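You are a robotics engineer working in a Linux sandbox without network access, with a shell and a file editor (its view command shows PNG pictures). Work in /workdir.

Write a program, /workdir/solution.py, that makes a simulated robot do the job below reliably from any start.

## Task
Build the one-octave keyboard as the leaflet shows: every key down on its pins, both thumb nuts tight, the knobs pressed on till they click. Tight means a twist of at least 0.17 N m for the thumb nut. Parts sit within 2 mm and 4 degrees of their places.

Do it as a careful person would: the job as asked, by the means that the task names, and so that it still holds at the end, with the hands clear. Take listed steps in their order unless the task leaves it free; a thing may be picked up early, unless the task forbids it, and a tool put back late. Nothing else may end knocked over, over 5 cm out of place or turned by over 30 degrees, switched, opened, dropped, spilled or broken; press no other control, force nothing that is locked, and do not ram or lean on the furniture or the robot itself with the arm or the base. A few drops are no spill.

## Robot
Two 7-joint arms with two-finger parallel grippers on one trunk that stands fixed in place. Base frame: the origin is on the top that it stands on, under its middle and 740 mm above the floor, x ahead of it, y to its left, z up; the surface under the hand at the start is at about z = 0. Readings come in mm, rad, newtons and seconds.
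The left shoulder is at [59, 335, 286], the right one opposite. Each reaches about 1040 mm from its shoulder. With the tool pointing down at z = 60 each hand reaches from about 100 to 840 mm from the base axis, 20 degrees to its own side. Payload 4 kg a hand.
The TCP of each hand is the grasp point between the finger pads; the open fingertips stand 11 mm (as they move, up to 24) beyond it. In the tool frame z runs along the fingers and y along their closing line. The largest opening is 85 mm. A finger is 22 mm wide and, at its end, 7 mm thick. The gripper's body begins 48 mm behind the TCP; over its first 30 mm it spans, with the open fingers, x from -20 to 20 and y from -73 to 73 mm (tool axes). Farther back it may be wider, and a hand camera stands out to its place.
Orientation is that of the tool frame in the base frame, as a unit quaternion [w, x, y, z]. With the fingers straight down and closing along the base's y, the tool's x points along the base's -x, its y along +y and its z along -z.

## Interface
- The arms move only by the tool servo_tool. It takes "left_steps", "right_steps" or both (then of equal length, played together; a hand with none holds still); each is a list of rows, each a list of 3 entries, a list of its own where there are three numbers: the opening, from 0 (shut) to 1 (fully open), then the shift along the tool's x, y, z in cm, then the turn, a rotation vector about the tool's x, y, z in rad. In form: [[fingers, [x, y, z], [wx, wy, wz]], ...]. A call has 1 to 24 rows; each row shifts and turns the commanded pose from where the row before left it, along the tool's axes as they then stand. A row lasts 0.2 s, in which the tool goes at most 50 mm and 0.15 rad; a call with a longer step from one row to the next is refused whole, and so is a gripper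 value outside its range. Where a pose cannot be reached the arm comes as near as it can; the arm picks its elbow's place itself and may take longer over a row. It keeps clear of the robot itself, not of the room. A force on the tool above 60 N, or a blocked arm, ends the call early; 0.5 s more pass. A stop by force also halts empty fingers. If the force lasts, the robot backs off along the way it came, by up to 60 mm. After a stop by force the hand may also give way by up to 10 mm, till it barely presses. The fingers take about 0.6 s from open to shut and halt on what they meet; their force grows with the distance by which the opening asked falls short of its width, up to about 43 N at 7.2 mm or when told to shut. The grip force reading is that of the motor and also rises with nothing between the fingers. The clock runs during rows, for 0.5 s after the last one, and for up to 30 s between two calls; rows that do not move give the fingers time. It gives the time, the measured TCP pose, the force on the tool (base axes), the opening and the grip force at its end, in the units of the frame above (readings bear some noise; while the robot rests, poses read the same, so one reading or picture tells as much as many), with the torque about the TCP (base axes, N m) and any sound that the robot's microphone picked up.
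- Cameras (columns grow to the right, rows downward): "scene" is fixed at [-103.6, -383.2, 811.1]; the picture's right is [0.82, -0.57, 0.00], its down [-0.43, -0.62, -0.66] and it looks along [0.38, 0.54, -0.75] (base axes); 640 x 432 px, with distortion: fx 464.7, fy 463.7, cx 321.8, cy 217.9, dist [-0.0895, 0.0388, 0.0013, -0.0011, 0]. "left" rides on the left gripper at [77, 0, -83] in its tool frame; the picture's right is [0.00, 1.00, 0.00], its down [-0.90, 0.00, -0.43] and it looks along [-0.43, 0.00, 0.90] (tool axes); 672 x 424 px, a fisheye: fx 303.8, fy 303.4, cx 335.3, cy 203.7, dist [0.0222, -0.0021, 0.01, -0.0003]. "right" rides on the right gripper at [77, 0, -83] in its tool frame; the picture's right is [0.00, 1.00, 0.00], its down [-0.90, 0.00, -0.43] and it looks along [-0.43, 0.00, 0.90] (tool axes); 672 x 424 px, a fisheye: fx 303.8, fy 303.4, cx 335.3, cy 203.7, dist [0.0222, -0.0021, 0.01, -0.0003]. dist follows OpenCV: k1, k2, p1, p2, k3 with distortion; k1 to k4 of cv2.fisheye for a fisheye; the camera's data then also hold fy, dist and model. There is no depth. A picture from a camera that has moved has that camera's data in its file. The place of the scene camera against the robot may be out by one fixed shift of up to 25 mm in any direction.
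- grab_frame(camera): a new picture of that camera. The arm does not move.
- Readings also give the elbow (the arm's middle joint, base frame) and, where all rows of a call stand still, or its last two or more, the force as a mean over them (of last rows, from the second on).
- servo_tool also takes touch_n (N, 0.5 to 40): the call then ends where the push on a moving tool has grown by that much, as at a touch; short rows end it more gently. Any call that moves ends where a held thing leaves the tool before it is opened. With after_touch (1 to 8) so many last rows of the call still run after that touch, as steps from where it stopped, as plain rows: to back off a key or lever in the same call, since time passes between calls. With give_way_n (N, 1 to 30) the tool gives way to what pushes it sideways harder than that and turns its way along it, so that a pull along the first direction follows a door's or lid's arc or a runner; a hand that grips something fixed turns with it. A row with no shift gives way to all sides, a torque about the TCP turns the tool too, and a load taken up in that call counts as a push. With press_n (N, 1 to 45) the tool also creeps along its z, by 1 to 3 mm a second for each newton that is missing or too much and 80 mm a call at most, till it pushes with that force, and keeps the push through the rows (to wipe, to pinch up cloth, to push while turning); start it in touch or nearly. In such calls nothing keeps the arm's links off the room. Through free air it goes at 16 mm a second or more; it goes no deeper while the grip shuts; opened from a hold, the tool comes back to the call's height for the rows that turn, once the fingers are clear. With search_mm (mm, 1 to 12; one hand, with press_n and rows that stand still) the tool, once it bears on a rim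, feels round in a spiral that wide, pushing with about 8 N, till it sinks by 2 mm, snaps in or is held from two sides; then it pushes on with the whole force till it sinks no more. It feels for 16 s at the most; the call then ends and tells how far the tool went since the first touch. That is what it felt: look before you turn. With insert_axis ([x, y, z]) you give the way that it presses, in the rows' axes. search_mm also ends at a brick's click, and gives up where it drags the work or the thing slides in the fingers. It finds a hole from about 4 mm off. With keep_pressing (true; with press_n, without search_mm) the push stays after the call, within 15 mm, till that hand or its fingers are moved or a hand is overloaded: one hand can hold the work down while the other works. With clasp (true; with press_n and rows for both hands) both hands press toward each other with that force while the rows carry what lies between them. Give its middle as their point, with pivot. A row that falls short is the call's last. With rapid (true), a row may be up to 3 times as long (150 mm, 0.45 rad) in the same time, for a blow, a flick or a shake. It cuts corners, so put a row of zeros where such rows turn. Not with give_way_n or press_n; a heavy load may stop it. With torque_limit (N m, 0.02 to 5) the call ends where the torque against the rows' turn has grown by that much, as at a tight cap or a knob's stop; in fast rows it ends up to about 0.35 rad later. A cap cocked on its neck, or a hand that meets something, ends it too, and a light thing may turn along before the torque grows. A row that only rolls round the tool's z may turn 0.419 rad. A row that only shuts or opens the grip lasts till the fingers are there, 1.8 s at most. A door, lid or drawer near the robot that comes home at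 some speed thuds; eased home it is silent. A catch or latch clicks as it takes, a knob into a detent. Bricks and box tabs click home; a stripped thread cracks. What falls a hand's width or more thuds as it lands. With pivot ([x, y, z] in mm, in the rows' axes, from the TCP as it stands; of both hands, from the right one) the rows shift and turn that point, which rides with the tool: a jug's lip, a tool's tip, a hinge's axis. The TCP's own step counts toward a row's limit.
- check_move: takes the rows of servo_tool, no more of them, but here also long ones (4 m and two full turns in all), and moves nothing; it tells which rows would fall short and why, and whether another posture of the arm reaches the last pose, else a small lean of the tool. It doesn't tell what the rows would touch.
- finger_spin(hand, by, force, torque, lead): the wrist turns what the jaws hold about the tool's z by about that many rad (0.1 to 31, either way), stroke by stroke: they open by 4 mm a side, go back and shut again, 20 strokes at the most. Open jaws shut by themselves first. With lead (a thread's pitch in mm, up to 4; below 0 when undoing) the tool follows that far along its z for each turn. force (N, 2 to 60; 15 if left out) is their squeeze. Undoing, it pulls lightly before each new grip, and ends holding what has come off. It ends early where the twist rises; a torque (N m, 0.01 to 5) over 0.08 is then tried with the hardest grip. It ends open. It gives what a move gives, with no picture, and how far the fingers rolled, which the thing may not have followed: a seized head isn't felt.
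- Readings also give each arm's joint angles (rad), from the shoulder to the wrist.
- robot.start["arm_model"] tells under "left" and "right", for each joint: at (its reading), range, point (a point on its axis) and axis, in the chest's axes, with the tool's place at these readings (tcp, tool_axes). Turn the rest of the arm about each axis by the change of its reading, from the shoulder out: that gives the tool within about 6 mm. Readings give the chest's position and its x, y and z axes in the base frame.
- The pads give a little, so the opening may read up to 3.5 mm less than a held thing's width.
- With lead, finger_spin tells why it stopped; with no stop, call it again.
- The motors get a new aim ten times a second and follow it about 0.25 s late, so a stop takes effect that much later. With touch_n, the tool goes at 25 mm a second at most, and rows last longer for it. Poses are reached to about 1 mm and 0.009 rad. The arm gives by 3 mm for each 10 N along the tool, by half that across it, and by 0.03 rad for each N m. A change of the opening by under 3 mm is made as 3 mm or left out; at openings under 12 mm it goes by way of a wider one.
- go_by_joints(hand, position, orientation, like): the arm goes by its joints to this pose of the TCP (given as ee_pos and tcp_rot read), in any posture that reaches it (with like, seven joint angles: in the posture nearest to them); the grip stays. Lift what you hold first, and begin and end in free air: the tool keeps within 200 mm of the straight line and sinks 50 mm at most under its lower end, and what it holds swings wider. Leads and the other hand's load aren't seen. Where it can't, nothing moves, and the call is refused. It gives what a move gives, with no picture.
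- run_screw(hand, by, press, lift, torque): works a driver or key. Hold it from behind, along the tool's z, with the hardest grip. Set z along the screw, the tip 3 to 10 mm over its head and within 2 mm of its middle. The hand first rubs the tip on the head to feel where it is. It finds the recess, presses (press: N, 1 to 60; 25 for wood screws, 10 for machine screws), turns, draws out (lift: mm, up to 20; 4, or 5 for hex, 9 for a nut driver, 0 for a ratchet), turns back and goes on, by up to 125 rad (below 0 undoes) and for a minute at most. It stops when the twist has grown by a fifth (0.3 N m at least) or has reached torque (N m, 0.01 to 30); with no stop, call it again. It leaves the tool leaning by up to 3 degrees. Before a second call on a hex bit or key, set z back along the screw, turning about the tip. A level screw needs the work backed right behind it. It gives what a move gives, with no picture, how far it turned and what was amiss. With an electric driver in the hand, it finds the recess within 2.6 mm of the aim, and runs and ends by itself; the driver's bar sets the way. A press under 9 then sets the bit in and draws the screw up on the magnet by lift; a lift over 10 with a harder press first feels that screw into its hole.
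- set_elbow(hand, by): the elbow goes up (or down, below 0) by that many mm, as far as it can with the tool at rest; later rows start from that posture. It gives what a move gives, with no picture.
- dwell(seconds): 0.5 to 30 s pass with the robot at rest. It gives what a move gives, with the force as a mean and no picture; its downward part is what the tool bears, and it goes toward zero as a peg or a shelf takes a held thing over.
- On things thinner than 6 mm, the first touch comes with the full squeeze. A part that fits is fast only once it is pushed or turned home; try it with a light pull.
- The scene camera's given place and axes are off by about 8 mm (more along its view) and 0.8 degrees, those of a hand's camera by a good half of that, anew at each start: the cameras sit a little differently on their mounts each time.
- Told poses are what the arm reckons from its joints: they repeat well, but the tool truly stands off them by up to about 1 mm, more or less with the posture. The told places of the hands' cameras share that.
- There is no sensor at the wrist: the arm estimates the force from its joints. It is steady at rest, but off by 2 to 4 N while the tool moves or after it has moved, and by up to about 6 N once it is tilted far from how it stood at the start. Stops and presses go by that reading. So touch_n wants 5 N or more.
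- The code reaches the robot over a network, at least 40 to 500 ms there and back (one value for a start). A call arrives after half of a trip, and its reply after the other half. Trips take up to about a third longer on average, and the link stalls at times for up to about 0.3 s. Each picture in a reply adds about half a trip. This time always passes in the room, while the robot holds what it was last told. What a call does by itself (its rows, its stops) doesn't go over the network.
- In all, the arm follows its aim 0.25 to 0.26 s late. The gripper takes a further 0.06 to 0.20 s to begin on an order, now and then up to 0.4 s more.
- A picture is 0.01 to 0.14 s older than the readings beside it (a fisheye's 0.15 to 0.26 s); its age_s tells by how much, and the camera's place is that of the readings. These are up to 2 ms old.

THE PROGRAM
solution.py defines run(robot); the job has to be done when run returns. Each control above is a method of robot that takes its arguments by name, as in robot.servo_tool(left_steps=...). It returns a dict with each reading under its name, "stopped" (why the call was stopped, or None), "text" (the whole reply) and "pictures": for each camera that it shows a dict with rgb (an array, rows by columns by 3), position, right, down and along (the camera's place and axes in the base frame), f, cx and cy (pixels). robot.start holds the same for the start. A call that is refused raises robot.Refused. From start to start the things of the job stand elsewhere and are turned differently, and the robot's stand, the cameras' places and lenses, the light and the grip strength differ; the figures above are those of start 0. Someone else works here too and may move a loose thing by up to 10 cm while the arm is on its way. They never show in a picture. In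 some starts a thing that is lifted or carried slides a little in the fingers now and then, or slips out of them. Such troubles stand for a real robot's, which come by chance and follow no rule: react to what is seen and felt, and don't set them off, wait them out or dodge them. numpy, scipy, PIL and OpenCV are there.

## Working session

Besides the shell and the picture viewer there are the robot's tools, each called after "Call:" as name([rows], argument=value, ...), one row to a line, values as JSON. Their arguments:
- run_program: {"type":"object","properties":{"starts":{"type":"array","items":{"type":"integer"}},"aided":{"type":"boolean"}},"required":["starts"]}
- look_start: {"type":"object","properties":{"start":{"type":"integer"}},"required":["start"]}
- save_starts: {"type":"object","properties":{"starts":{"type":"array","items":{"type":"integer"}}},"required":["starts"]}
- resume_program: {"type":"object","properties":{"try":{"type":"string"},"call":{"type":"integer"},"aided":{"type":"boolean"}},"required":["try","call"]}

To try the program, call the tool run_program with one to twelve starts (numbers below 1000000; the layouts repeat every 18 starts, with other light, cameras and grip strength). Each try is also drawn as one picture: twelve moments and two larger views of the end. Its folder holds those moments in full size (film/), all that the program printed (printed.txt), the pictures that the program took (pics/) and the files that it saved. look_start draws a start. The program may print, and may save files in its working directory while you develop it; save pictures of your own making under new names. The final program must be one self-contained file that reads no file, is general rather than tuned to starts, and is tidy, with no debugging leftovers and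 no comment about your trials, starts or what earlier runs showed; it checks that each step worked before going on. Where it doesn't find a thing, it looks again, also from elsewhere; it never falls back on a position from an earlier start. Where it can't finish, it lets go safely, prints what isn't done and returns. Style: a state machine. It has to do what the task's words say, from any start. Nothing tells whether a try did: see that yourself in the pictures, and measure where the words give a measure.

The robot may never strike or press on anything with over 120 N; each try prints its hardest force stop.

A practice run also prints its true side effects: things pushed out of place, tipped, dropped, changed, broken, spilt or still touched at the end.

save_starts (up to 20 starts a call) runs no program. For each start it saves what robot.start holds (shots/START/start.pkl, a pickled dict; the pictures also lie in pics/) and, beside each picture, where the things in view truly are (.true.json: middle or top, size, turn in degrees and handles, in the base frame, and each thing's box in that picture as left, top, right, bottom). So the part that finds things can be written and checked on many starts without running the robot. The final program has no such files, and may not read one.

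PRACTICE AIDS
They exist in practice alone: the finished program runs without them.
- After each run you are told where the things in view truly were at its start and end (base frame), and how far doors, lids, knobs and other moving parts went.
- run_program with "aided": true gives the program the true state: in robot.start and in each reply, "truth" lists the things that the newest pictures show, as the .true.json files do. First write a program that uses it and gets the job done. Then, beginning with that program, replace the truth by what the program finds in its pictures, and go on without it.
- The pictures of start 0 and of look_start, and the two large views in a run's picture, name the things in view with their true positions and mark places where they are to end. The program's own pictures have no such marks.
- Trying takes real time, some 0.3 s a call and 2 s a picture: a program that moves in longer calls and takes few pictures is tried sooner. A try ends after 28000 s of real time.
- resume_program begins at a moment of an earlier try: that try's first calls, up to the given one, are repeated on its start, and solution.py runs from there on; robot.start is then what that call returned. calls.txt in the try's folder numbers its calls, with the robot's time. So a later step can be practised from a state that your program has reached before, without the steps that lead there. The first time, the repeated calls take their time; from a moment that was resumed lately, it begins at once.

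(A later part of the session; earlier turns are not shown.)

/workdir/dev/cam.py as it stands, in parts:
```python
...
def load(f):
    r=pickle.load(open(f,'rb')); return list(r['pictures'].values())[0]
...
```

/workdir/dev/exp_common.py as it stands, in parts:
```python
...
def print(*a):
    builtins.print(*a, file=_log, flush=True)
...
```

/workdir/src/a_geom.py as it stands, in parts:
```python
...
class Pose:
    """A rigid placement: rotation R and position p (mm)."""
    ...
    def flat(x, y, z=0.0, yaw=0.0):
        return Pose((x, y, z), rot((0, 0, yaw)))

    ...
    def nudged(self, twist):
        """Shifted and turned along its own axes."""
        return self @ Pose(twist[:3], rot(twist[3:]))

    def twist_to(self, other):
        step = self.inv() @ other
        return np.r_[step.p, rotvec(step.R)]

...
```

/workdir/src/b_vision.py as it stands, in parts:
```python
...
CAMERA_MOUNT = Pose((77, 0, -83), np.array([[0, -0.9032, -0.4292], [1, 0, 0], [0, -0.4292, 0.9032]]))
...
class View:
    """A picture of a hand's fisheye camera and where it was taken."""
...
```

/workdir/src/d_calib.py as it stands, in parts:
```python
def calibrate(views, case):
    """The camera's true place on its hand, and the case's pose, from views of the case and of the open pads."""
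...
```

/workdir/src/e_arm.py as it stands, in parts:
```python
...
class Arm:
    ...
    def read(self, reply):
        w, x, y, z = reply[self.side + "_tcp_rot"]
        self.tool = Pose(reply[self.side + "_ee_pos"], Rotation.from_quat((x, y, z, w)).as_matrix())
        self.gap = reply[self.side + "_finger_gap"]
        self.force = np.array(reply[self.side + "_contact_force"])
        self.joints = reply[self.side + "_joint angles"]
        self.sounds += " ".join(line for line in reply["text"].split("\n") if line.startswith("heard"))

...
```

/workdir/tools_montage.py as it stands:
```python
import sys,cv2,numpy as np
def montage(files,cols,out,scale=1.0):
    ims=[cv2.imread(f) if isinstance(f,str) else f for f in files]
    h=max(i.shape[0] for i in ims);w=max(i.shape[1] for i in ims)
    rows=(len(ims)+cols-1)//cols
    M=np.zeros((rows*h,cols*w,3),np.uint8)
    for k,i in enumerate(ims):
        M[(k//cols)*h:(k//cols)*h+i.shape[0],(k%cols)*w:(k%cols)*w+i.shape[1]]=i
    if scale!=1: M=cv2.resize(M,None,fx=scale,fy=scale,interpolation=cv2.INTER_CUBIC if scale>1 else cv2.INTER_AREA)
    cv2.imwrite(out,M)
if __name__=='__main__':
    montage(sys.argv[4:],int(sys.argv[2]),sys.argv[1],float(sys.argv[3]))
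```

```bash
cd /workdir; grep -h "check\|no way\|REFUSED\|stopped\|out of reach" runs/009_start*/log.txt | cut -c1-250 | head; cat >> dev/dv.py <<'E'
SURVEY={s-108:('008' if s<117 else '009')+'_start%d'%s for s in range(108,126)}
def load_views(run,mounts=None,n=999):
    out=[]
    for f in sorted(glob.glob('/workdir/runs/%s/v*.pkl'%run))[:n]:
        d=pickle.load(open(f,'rb')); m=CAMERA_MOUNT.nudged(mounts[d['side']] if mounts else d['mount'])
        v=View(d['pic'],Pose(d['p'],d['R']),m,d['gap']); v.side=d['side']; v.name=f[-8:-4]; out.append(v)
    return out
def truth(run,name): return [Pose.flat(*t['centre'][:2],0,math.radians(t['yaw'])) for t in pickle.load(open('/workdir/runs/%s/truth.pkl'%run,'rb')) if name in t['name']]
def bgr(v,gam=1): return np.ascontiguousarray((255*(v.image[::-1,::-1,::-1]/255)**gam).astype(np.uint8))
E
cat > tmp/t.py <<'E'
exec(open('dev/dv.py').read())
out={};ims=[]
for L,run in SURVEY.items():
    V=load_views(run); case=truth(run,'case')[0]; out[L]={}
    for s in ('left','right'):
        vs=[v for v in V if v.side==s and v.tool.p[2]<250]
        m,c,sup=calibrate(vs,case); out[L][s]=CAMERA_MOUNT.twist_to(m)
        print(L,s[0],len(vs),np.round(out[L][s]*[1,1,1,1e3,1e3,1e3],1),np.round(case.twist_to(c)*[1,1,1,1e3,1e3,1e3],1),round(sup,2))
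    ims.append(bgr([v for v in V if v.side=='right'][3]))
pickle.dump(out,open('tmp/mounts18.pkl','wb'))
montage(ims,4,'tmp/a.png',.72)
E
python3 tmp/t.py | cut -c1-120
```

```text
#38 check right hand would fall short: row 5, 6 (row 5: joint 1 at its end (1 is at the shoulder); short by 3.0 mm and 0.0 rad; another posture of the arm reaches the last pose)
#39 check right hand would fall short: row 15, 16, 17, 18, 19, 20, 21, 22, 23, 24 (row 15: joint 1 at its end (1 is at the shoulder); short by 7.0 mm and 0.122 rad; another posture of the arm reaches the last pose)
no way to [403.89  -9.63 300.  ]
#43 check right hand would fall short: row 4, 5, 6, 7, 8 (row 4: joint 1 at its end (1 is at the shoulder); short by 10.0 mm and 0.035 rad; another posture of the arm reaches the last pose)
#38 check right hand would fall short: row 5, 6 (row 5: joint 1 at its end (1 is at the shoulder); short by 3.0 mm and 0.0 rad; another posture of the arm reaches the last pose)
#39 check right hand would fall short: row 15, 16, 17, 18, 19, 20, 21, 22, 23, 24 (row 15: joint 1 at its end (1 is at the shoulder); short by 7.0 mm and 0.122 rad; another posture of the arm reaches the last pose)
no way to [403.89  -9.63 300.  ]
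#40 check right hand would fall short: row 9 (row 9: joint 1 at its end (1 is at the shoulder); short by 6.0 mm and 0.017 rad; another posture of the arm reaches the last pose)
0 l 3 [ 3.6  0.1  2.9 -2.6 -5.   0.2] [-0.8  0.1  0.4  1.4  0.6 -1.9] 0.86
0 r 3 [0.7 4.4 1.6 0.3 6.5 1.4] [-5.6  1.3 -1.1  4.7 -1.2 -3.7] 0.49
1 l 3 [-2.9 -5.3  0.3  1.5  3.2 -0.8] [-0.2  0.   0.2  1.8 -0.2  1.4] 0.88
1 r 3 [ 2.8  0.9 -0.4  4.   7.7  0. ] [-0.5 -0.4  0.4  0.8 -1.3 -0.6] 0.85
2 l 2 [-2.8 -0.3 -9.5 -5.5  4.  -2.1] [ 1.   1.   0.4  3.5 -2.  -5.2] 0.81
2 r 3 [ 3.  -3.3 -5.1 -5.   7.9 -3.3] [ 0.3  0.1  0.2 -0.3 -1.1 -3.5] 0.81
3 l 3 [-2.7 -7.7 -2.4  1.7  7.1  8. ] [-0.   0.4  0.3  0.5 -1.2 -3.2] 0.84
3 r 3 [-3.7 -5.6  1.5 -2.6  5.3 -2.3] [ 0.4  0.9  0.1 -1.2 -1.6 -2.9] 0.85
4 l 3 [-1.3 -0.3 -4.1 -6.4 -5.7  0.5] [ 0.3 -1.2  0.1 -1.3  1.  -0.3] 0.87
4 r 3 [ -2.3  -0.6  -5.2  -7.6  -2.8 -11.1] [-0.   0.3  0.7  1.7  1.7 -2.9] 0.86
5 l 3 [-1.9 -0.   3.5 -2.1  4.1 -0.4] [ 0.7  0.1  0.2 -0.1 -1.  -5.8] 0.85
5 r 3 [  2.8  -0.4   2.1 -11.4  -2.7  -0.3] [-0.1  0.4  0.3  2.2 -2.8 -4.6] 0.85
6 l 3 [-1.6 -0.4  3.9 -2.5 -5.9 -6.1] [-0.1  0.7  0.2  0.4 -0.7 -7.9] 0.88
6 r 3 [-0.1  0.6  1.7 -1.7  6.6 -0.5] [-0.8  1.   0.5  3.4  0.7 -8.7] 0.87
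7 l 3 [-1.4  3.4 -5.4  5.   0.3 -3.2] [ 0.1  0.8  0.1  2.8 -1.8  8.1] 0.86
7 r 3 [-3.2  2.6 -4.8 -6.1 -0.1  4.2] [-0.  -0.4  0.2  0.6 -2.3  8.6] 0.81
8 l 3 [-2.8 -1.4 -0.5 -4.3  0.8  1.1] [-0.2  0.3  0.6  0.4 -1.1 -6.8] 0.86
8 r 3 [-0.3  2.7 -3.9  0.8  0.1  1.6] [-0.3  0.7  0.2  0.7 -1.2 -6.3] 0.8
9 l 3 [ -0.5   1.7 -10.3  -5.9   2.2   2.3] [ 0.1  0.   0.3 -0.9 -0.2 -1.2] 0.85
9 r 3 [-1.4 -0.1 10.5 -4.7  6.3  3.1] [ 0.1 -0.1  0.2  1.4  0.3 -4.2] 0.84
10 l 3 [-1.5  1.  -4.6 -5.8 -5.9  0.1] [ 0.2  0.1  0.1  1.3 -0.5 -4.1] 0.85
10 r 3 [ 1.1 -1.5  0.2 -1.6 -1.8 -5.5] [-0.5  0.3  0.8  3.2  2.5 -5.8] 0.82
11 l 3 [-2.6  5.  -7.9  1.5  7.7  3.8] [-0.3 -0.3 -0.  -1.9 -0.2  4.8] 0.81
11 r 3 [ 3.2 -2.2  2.  -1.6  2.9  0.4] [-0.6  0.4  0.5 -1.4 -3.9  7.7] 0.83
12 l 3 [-2.2  0.5  2.6 -8.1 -4.5  2.3] [ 0.1 -0.3  0.4  0.4 -0.6  2.3] 0.84
12 r 3 [-0.   2.7 -4.4 -8.8  1.9 -2.1] [-0.2  0.   0.4  1.5 -1.4 -1.2] 0.87
13 l 3 [ -2.2  -3.   -2.  -12.    0.9   4. ] [ 0.2  0.3  0.5 -1.6 -1.  -6.6] 0.88
13 r 3 [  1.7  -0.7  -8.1 -14.1  -4.6   2.2] [-0.1  0.3  0.2 -1.4 -0.5 -4.8] 0.85
14 l 3 [ 0.4  3.   4.4 -6.9 10.4 -1.6] [ 0.1 -0.1  0.5 -0.9  0.1 -0.1] 0.88
14 r 3 [-2.4  3.6  3.1 -1.2 -2.1  0.2] [ 0.   0.   0.2  0.7 -0.7  0.4] 0.87
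15 l 3 [-6.3 -4.9  3.5 -6.   0.9 -2.2] [ 0.9  0.6  0.5  2.8 -2.5 -1.3] 0.8
15 r 3 [  0.9  -4.  -10.2  -8.    4.3   5.6] [ 0.2  0.4  0.4  2.9 -1.3 -4.3] 0.85
16 l 3 [-0.7 -1.1  9.  -4.   3.1 11.9] [ 0.3 -0.7 -0.2 -0.4 -0.1 -9.3] 0.86
16 r 3 [ 2.9 -0.1 11.3 -6.6  3.  -3.8] [ -0.6  -0.2   0.    0.   -1.8 -10.7] 0.83
17 l 3 [-2.6  4.3 -4.4  1.8 -0.3  2.8] [ 0.4  0.1  0.3  0.8  1.7 -1.2] 0.84
17 r 3 [ 2.4  1.5  1.5  0.2  1.1 -0.2] [ 0.1  0.3  0.4  0.2  0.6 -2.6] 0.83
```

View /workdir/tmp/a.png

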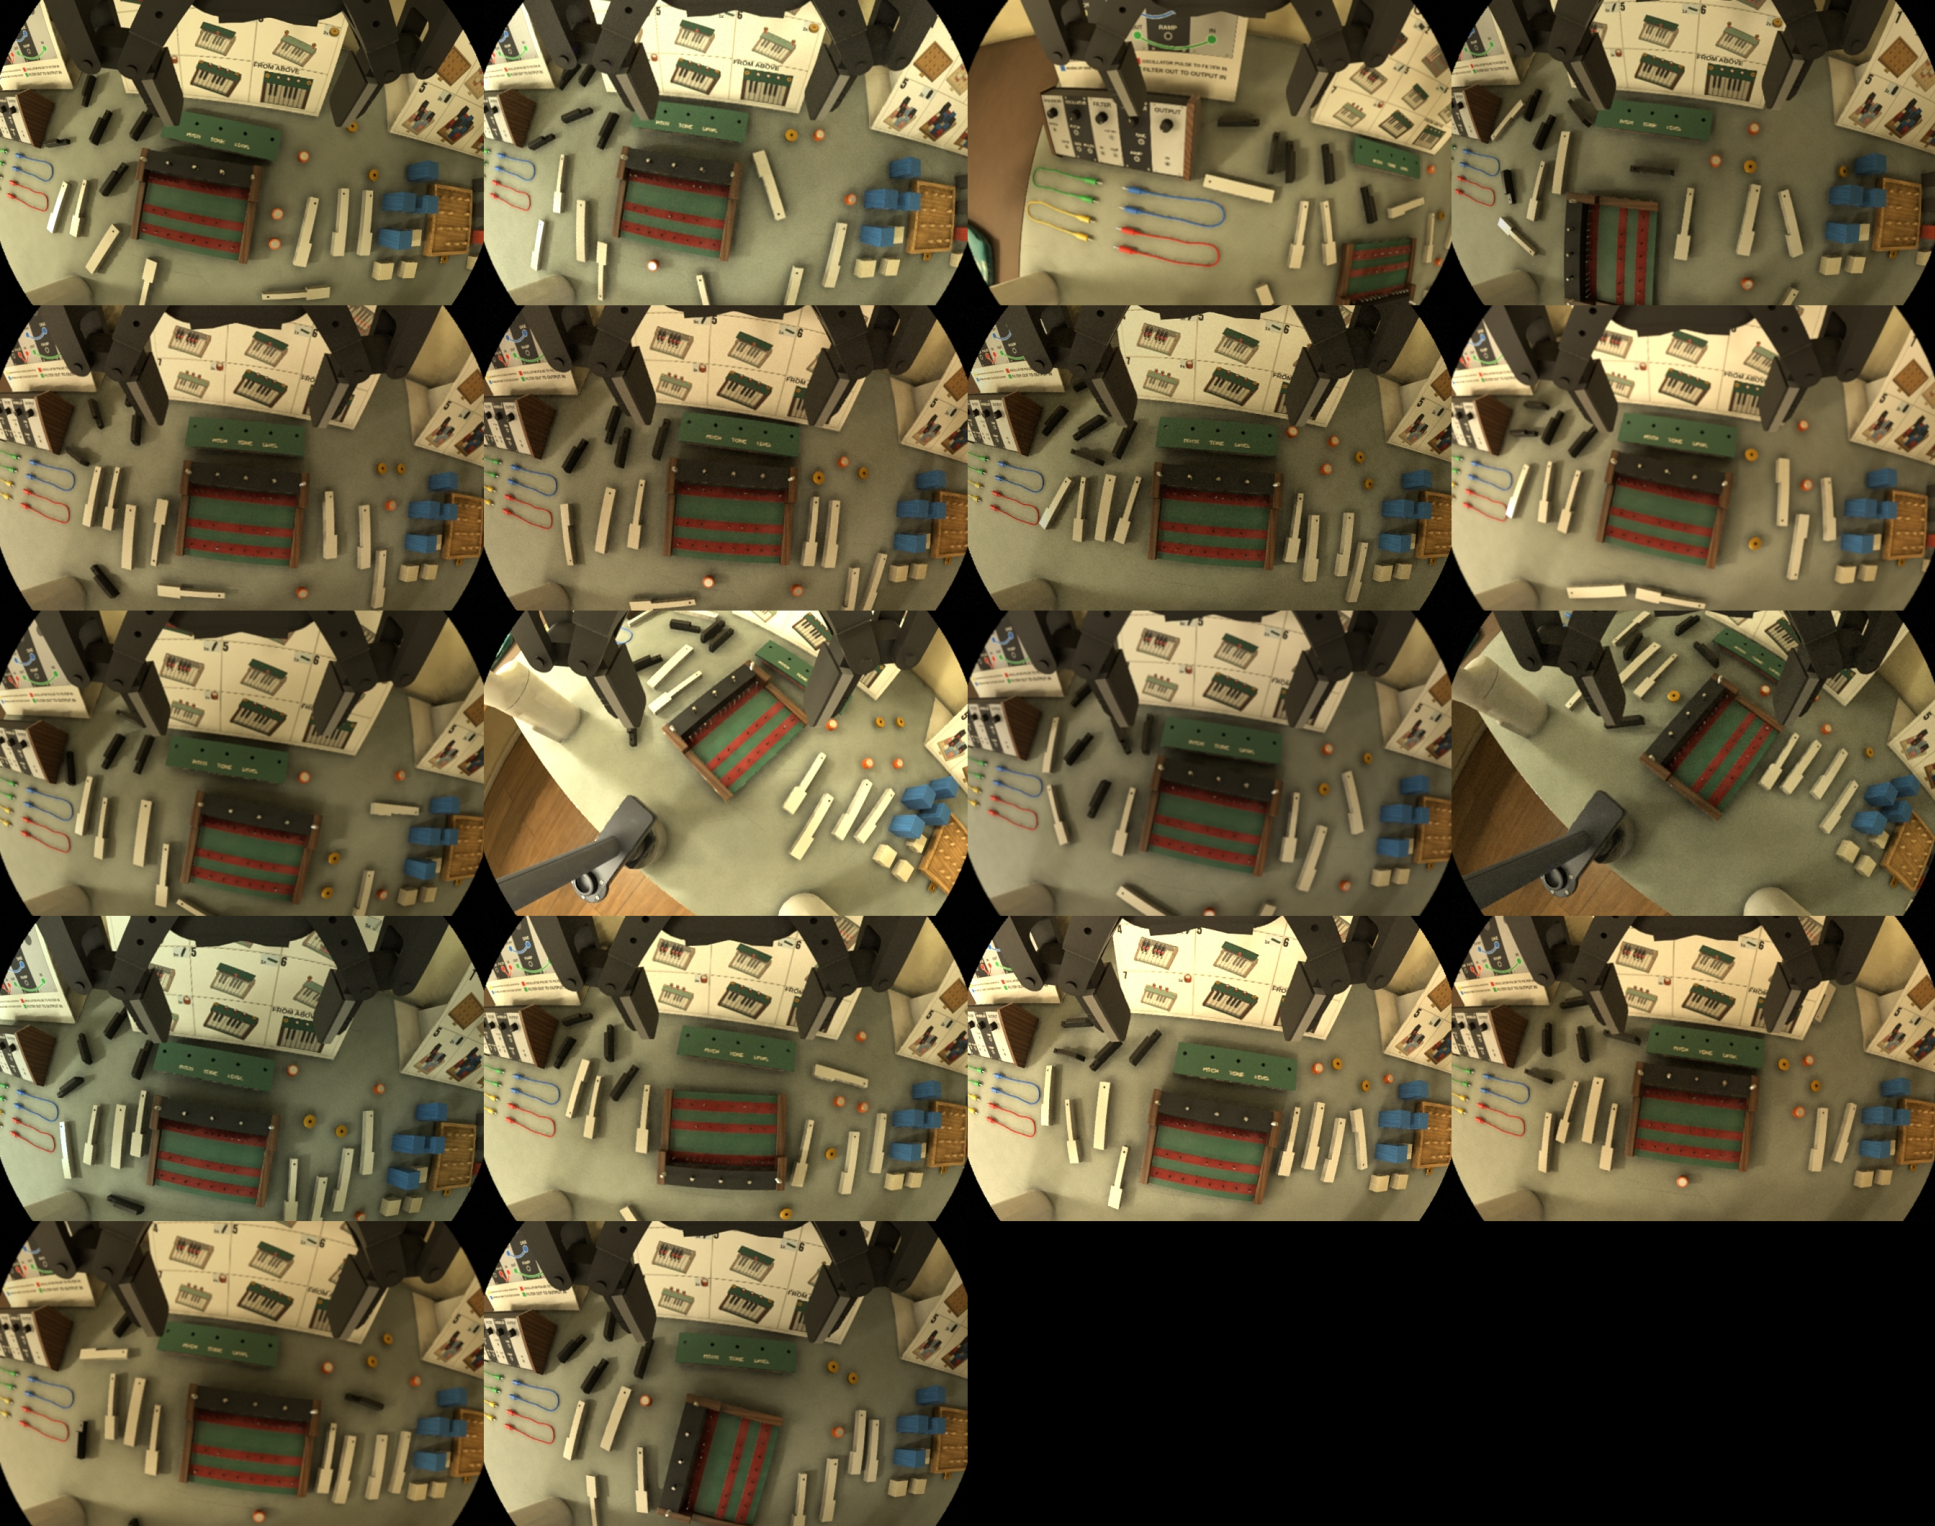

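```bash
cd /workdir; ls; ls src dev
```

```text
dev
pics
runs
shots
solution.py
src
src_old1
start0
tmp
tools_montage.py
dev:
arm0.py
base.py
cam.py
devlog.py
dv.py
exp1.py
exp2.py
exp_common.py
geo_fit.py
models_p.py
show.py
survey1.py
survey2.py
survey3.py
survey4.py

src:
a_geom.py
b_vision.py
c_models.py
d_calib.py
e_arm.py
```

```bash
cd /workdir; cat src/a_geom.py src/b_vision.py
```

```text
import math
from dataclasses import dataclass, field

import cv2
import numpy as np
from scipy.spatial.transform import Rotation

# ---------------------------------------------------------------- poses


def vec(*values):
    return np.array(values, float)


def rot(vector):
    return cv2.Rodrigues(np.asarray(vector, float))[0]


def rotvec(matrix):
    return Rotation.from_matrix(matrix).as_rotvec()


def wrap(angle):
    return (angle + math.pi) % (2 * math.pi) - math.pi


def norm(v):
    return np.linalg.norm(v, axis=-1)


def unit(v):
    return v / np.maximum(norm(v), 1e-12)[..., None]


class Pose:
    """A rigid placement: rotation R and position p (mm)."""

    def __init__(self, p=(0, 0, 0), R=None):
        self.p = np.array(p, float)
        self.R = np.eye(3) if R is None else np.array(R, float)

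    @staticmethod
    def flat(x, y, z=0.0, yaw=0.0):
        return Pose((x, y, z), rot((0, 0, yaw)))

    def __matmul__(self, other):
        return Pose(self(other.p), self.R @ other.R)

    def __call__(self, points):
        return np.asarray(points, float) @ self.R.T + self.p

    def inv(self):
        return Pose(-self.R.T @ self.p, self.R.T)

    def nudged(self, twist):
        """Shifted and turned along its own axes."""
        return self @ Pose(twist[:3], rot(twist[3:]))

    def twist_to(self, other):
        step = self.inv() @ other
        return np.r_[step.p, rotvec(step.R)]

    def shifted(self, by):
        return Pose(self.p + by, self.R)

    def raised(self, by):
        return self.shifted((0, 0, by))

    @property
    def yaw(self):
        return math.atan2(self.R[1, 0] - self.R[0, 1], self.R[0, 0] + self.R[1, 1])

    @property
    def tilt(self):
        return math.acos(min(1.0, max(-1.0, self.R[2, 2])))


# ---------------------------------------------------------------- cameras and edge fitting

CAMERA_MOUNT = Pose((77, 0, -83), np.array([[0, -0.9032, -0.4292], [1, 0, 0], [0, -0.4292, 0.9032]]))
PAD_LENGTH = 37.5


def tip_reach(gap):
    """How far the fingertips stand beyond the TCP at this opening."""
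    return 24.1 - 13.0 * (gap / 85.0) ** 2.8


def hand_blocks(gap):
    """Boxes (tool frame) that enclose the gripper as its own camera sees it."""
    tip, half = tip_reach(gap), gap / 2
    sizes = [(12, half - 0.8, half + 8.5, tip - 40, tip + 1), (14, half + 1, half + 17, tip - 64, tip - 4),
             (20, min(half, 22) + 6, half + 37, -90, tip - 31), (36, 0, 60, -130, -66)]
    right = [[(-x, y0, z0), (x, y1, z1)] for x, y0, y1, z0, z1 in sizes]
    left = [[(-x, -y1, z0), (x, -y0, z1)] for x, y0, y1, z0, z1 in sizes]
    return np.array(right + left, float)


def blocked(points, eye, blocks, inset=0.0):
    """Which points are hidden from the eye by one of the boxes."""
    if len(blocks) == 0:
        return np.zeros(len(points), bool)
    way = eye - points
    way = np.where(abs(way) < 1e-9, 1e-9, way)[:, None]
    a = (blocks[None, :, 0] + inset - points[:, None]) / way
    b = (blocks[None, :, 1] - inset - points[:, None]) / way
    enter, leave = np.minimum(a, b).max(2), np.maximum(a, b).min(2)
    return ((enter < leave) & (leave > 0) & (enter < 1)).any(1)


class View:
    """A picture of a hand's fisheye camera and where it was taken."""

    def __init__(self, picture, tool, mount, gap):
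        self.image = np.asarray(picture["rgb"], np.float32)
        self.focal = vec(picture["f"], picture["fy"])
        self.centre = vec(picture["cx"], picture["cy"])
        self.dist = np.array(picture["dist"], float)
        self.tool, self.gap = tool, gap
        self.camera = tool @ mount

    def bend(self, angle):
        k, sq = self.dist, angle * angle
        return 1 + sq * (k[0] + sq * (k[1] + sq * (k[2] + sq * k[3])))

    def project(self, points):
        q = (np.asarray(points, float) - self.camera.p) @ self.camera.R
        off = np.maximum(np.hypot(q[..., 0], q[..., 1]), 1e-9)
        angle = np.minimum(np.arctan2(off, q[..., 2]), 1.5)
        return q[..., :2] * (angle * self.bend(angle) / off)[..., None] * self.focal + self.centre

    def rays(self, pixels):
        q = (np.asarray(pixels, float) - self.centre) / self.focal
        radius = np.maximum(norm(q), 1e-9)
        angle = radius
        for _ in range(6):
            angle = radius / self.bend(angle)
        local = np.concatenate([q * (np.sin(angle) / radius)[..., None], np.cos(angle)[..., None]], -1)
        return local @ self.camera.R.T

    def at_height(self, pixels, z):
        rays = self.rays(pixels)
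        return self.camera.p + rays * ((z - self.camera.p[2]) / np.minimum(rays[..., 2], -1e-3))[..., None]

    def inside(self, pixels, margin=4):
        height, width = self.image.shape[:2]
        return ((pixels[..., 0] > margin) & (pixels[..., 0] < width - 1 - margin) & (pixels[..., 1] > margin)
                & (pixels[..., 1] < height - 1 - margin) & (norm(pixels - self.centre) < 1.06 * self.focal[0]))

    def behind_hand(self, points):
        back = self.tool.inv()
        return blocked(back(points), back(self.camera.p), hand_blocks(self.gap))

    def sample(self, pixels, image=None):
        grid = np.atleast_3d(pixels[None] if pixels.ndim == 2 else pixels).astype(np.float32)
        out = cv2.remap(self.image if image is None else image, grid[..., 0], grid[..., 1], cv2.INTER_LINEAR,
                        borderMode=cv2.BORDER_REPLICATE)
        return out[0] if pixels.ndim == 2 else out


PLAIN, REDNESS = 0, 1


class Shape:
    """A rigid thing as points along its edges, and as boxes that hide what lies behind it."""

    def __init__(self, spacing=2.5, of_hand=False):
        self.spacing, self.of_hand = spacing, of_hand
        self.edges = np.zeros((0, 16))
        self.blocks = np.zeros((0, 2, 3))

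    def add(self, points, along, face_a, face_b, radius=0.0, crease=True, colour=PLAIN, side=0):
        rows = np.zeros((len(points), 16))
        rows[:, 0:3], rows[:, 3:6], rows[:, 6:9], rows[:, 9:12] = points, along, face_a, face_b
        rows[:, 12:] = radius, crease and not radius, colour, side
        self.edges = np.vstack([self.edges, rows])

    def line(self, a, b, face_a, face_b, margin=1.0, **style):
        a, b = vec(*a), vec(*b)
        length = norm(b - a)
        if length > 2 * margin + 0.5:
            count = max(1, round((length - 2 * margin) / self.spacing))
            steps = margin + (np.arange(count) + 0.5) * (length - 2 * margin) / count
            self.add(a + steps[:, None] * (b - a) / length, (b - a) / length, face_a, face_b, **style)

    def block(self, low, high):
        self.blocks = np.concatenate([self.blocks, [np.sort([low, high], axis=0)]])

    def prism(self, outline, start, end, axis=2, **style):
        """A counter-clockwise outline drawn out along an axis."""
        def place(a, b, c):
            return np.roll(vec(a, b, c), axis - 2)
        corners = np.array(outline, float)
        sides = unit(np.roll(corners, -1, 0) - corners)
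        normals = [place(s[1], -s[0], 0) for s in sides]
        for i, (a, b) in enumerate(zip(corners, np.roll(corners, -1, 0))):
            self.line(place(*a, start), place(*b, start), normals[i], place(0, 0, -1), **style)
            self.line(place(*a, end), place(*b, end), normals[i], place(0, 0, 1), **style)
            if sides[i - 1] @ (sides[i][1], -sides[i][0]) > 0:
                self.line(place(*a, start), place(*a, end), normals[i - 1], normals[i], **style)

    def box(self, low, high, radius=0.0, **style):
        low, high = np.sort([low, high], axis=0)
        self.block(low + 0.6 * radius, high - 0.6 * radius)
        (x0, y0, z0), (x1, y1, z1) = low + radius, high - radius
        self.prism([(x0, y0), (x1, y0), (x1, y1), (x0, y1)], z0, z1, radius=radius, **style)

    def rod(self, x, y, radius, z0, z1, **style):
        for side in (-1, 1):
            self.line((x, y, z0), (x, y, z1), 0, 0, margin=0, radius=radius, side=side, **style)

    def ring(self, x, y, z, radius, up=1, hole=False, count=32, **style):
        angles = (np.arange(count) + 0.5) * 2 * math.pi / count
        out = np.c_[np.cos(angles), np.sin(angles), np.zeros(count)]
        self.add((x, y, z) + radius * out, np.cross((0, 0, 1), out), (0, 0, up), (0, 0, up) if hole else out, **style)

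    def outline(self, eye):
        """The edge points that show from the eye (own frame), their directions and their rows."""
        rows = self.edges
        points, along, face_a, face_b = rows[:, 0:3], rows[:, 3:6], rows[:, 6:9], rows[:, 9:12]
        radius, crease, side = rows[:, 12], rows[:, 13] > 0, rows[:, 15]
        sight = unit(eye - points)
        facing_a, facing_b = (face_a * sight).sum(1), (face_b * sight).sum(1)
        across = unit(np.cross(along, sight))
        sign = np.where(side != 0, side, np.sign((across * (face_a + face_b)).sum(1)))
        points = points + across * (sign * radius)[:, None]
        shows = (side != 0) | (facing_a * facing_b < 0) | (crease & (facing_a > 0.12) & (facing_b > 0.12))
        shows &= abs((along * sight).sum(1)) < 0.95
        index = np.flatnonzero(shows)
        index = index[~blocked(points[index], eye, self.blocks, 0.25)]
        return points[index], along[index], index


def find_edges(view, pixels, normals, colours, reach):
    """For each point, the offset along its normal to the best edge near it, and that edge's strength."""
    steps = np.arange(-reach - 2.5, reach + 2.51, 0.5)
    line = pixels[:, None] + normals[:, None] * steps[None, :, None]
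    along = normals[:, None, ::-1] * (1, -1)
    profile = sum(view.sample(line + k * along) for k in (-1.2, 0, 1.2)) / 3
    profile = 16 * np.sqrt(profile + 8)
    red = colours == REDNESS
    profile[red] = (profile[red, :, 0] - profile[red, :, 1])[..., None] * 0.8
    slope = norm(2 * (profile[:, 4:] - profile[:, :-4]) + 2 * (profile[:, 3:-1] - profile[:, 1:-3])) / 6
    steps = steps[3:-3]
    before, here, after = slope[:, :-2], slope[:, 1:-1], slope[:, 2:]
    merit = np.where((here > before) & (here >= after), np.sqrt(here) * np.exp(-1.5 * (steps / reach) ** 2), 0)
    best = np.arange(len(pixels)), merit.argmax(1)
    curve = np.minimum(before[best] - 2 * here[best] + after[best], -1e-6)
    offset = steps[best[1]] + np.clip(0.25 * (before[best] - after[best]) / curve, -0.25, 0.25)
    return offset, np.where(merit[best] > 0, here[best], 0)


@dataclass
class Edges:
    """Edge points of a shape (own frame) matched with points of a picture."""
    view: View
    points: np.ndarray
    normals: np.ndarray
    found: np.ndarray
    trust: np.ndarray
    index: np.ndarray

    def misses(self, pose):
        return ((self.view.project(pose(self.points)) - self.found) * self.normals).sum(1)


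def match_edges(view, shape, pose, reach, others=()):
    points, along, index = shape.outline(pose.inv()(view.camera.p))
    world = pose(points)
    pixels = view.project(world)
    keep = view.inside(pixels)
    if not shape.of_hand:
        keep &= ~view.behind_hand(world)
    for other, place in others:
        back = place.inv()
        keep &= ~blocked(back(world), back(view.camera.p), other.blocks, -0.8)
    points, along, index, pixels = points[keep], along[keep], index[keep], pixels[keep]
    if len(points) == 0:
        return Edges(view, points, pixels, pixels, np.zeros(0), index)
    normals = unit(view.project(pose(points + 0.1 * along)) - pixels)[:, ::-1] * (-1, 1)
    offset, strength = find_edges(view, pixels, normals, shape.edges[index, 14], reach)
    trust = np.clip((strength - 2.5) / 5, 0, 1)
    return Edges(view, points, normals, pixels + normals * offset[:, None], trust, index)


@dataclass
class Fit:
    pose: Pose
    support: float      # share of the edge points in view that lie on an edge of the picture
    count: int          # how many do


def adjust(terms, sigma, reaches, start=None):
    """Finds the unknowns (zero, give or take sigma) that put the shapes' edges on those in the pictures.

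    Each term is a view, a shape, a function from the unknowns to the shape's pose, and what may hide it.
    """
    sigma = np.array(sigma, float)
    x = np.zeros(len(sigma)) if start is None else start / sigma
    eye = np.eye(len(sigma))
    for reach in reaches:
        matches = [(match_edges(view, shape, place(x * sigma), reach, others), place)
                   for view, shape, place, others in terms]

        def misses(at):
            return np.concatenate([match.misses(place(at * sigma)) for match, place in matches])
        base = misses(x)
        trust = np.concatenate([match.trust for match, _ in matches])
        jacobian = np.array([(misses(x + 1e-3 * probe) - base) * 1e3 for probe in eye]).T
        step = np.zeros(len(sigma))
        for scale in np.geomspace(0.6, 0.25, 6) * reach:
            weight = trust / (1 + ((base + jacobian @ step) / scale) ** 2) ** 2 / max(1.0, 0.3 * reach) ** 2
            step = -np.linalg.solve(jacobian.T @ (jacobian * weight[:, None]) + eye, jacobian.T @ (weight * base) + x)
        x = x + step
    good = trust * (abs(base + jacobian @ step) < 0.9)
    return x * sigma, good.sum() / max(len(good), 1), int(good.sum())


def fit_shape(views, shape, guess, sigma, reaches=(8, 5, 3, 2), others=(), start=None):
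    """Moves a shape from a guess (good to sigma, own axes) until it matches the pictures."""
    terms = [(view, shape, guess.nudged, others) for view in views]
    twist, support, count = adjust(terms, sigma, reaches, None if start is None else guess.twist_to(start))
    return Fit(guess.nudged(twist), support, count)
```

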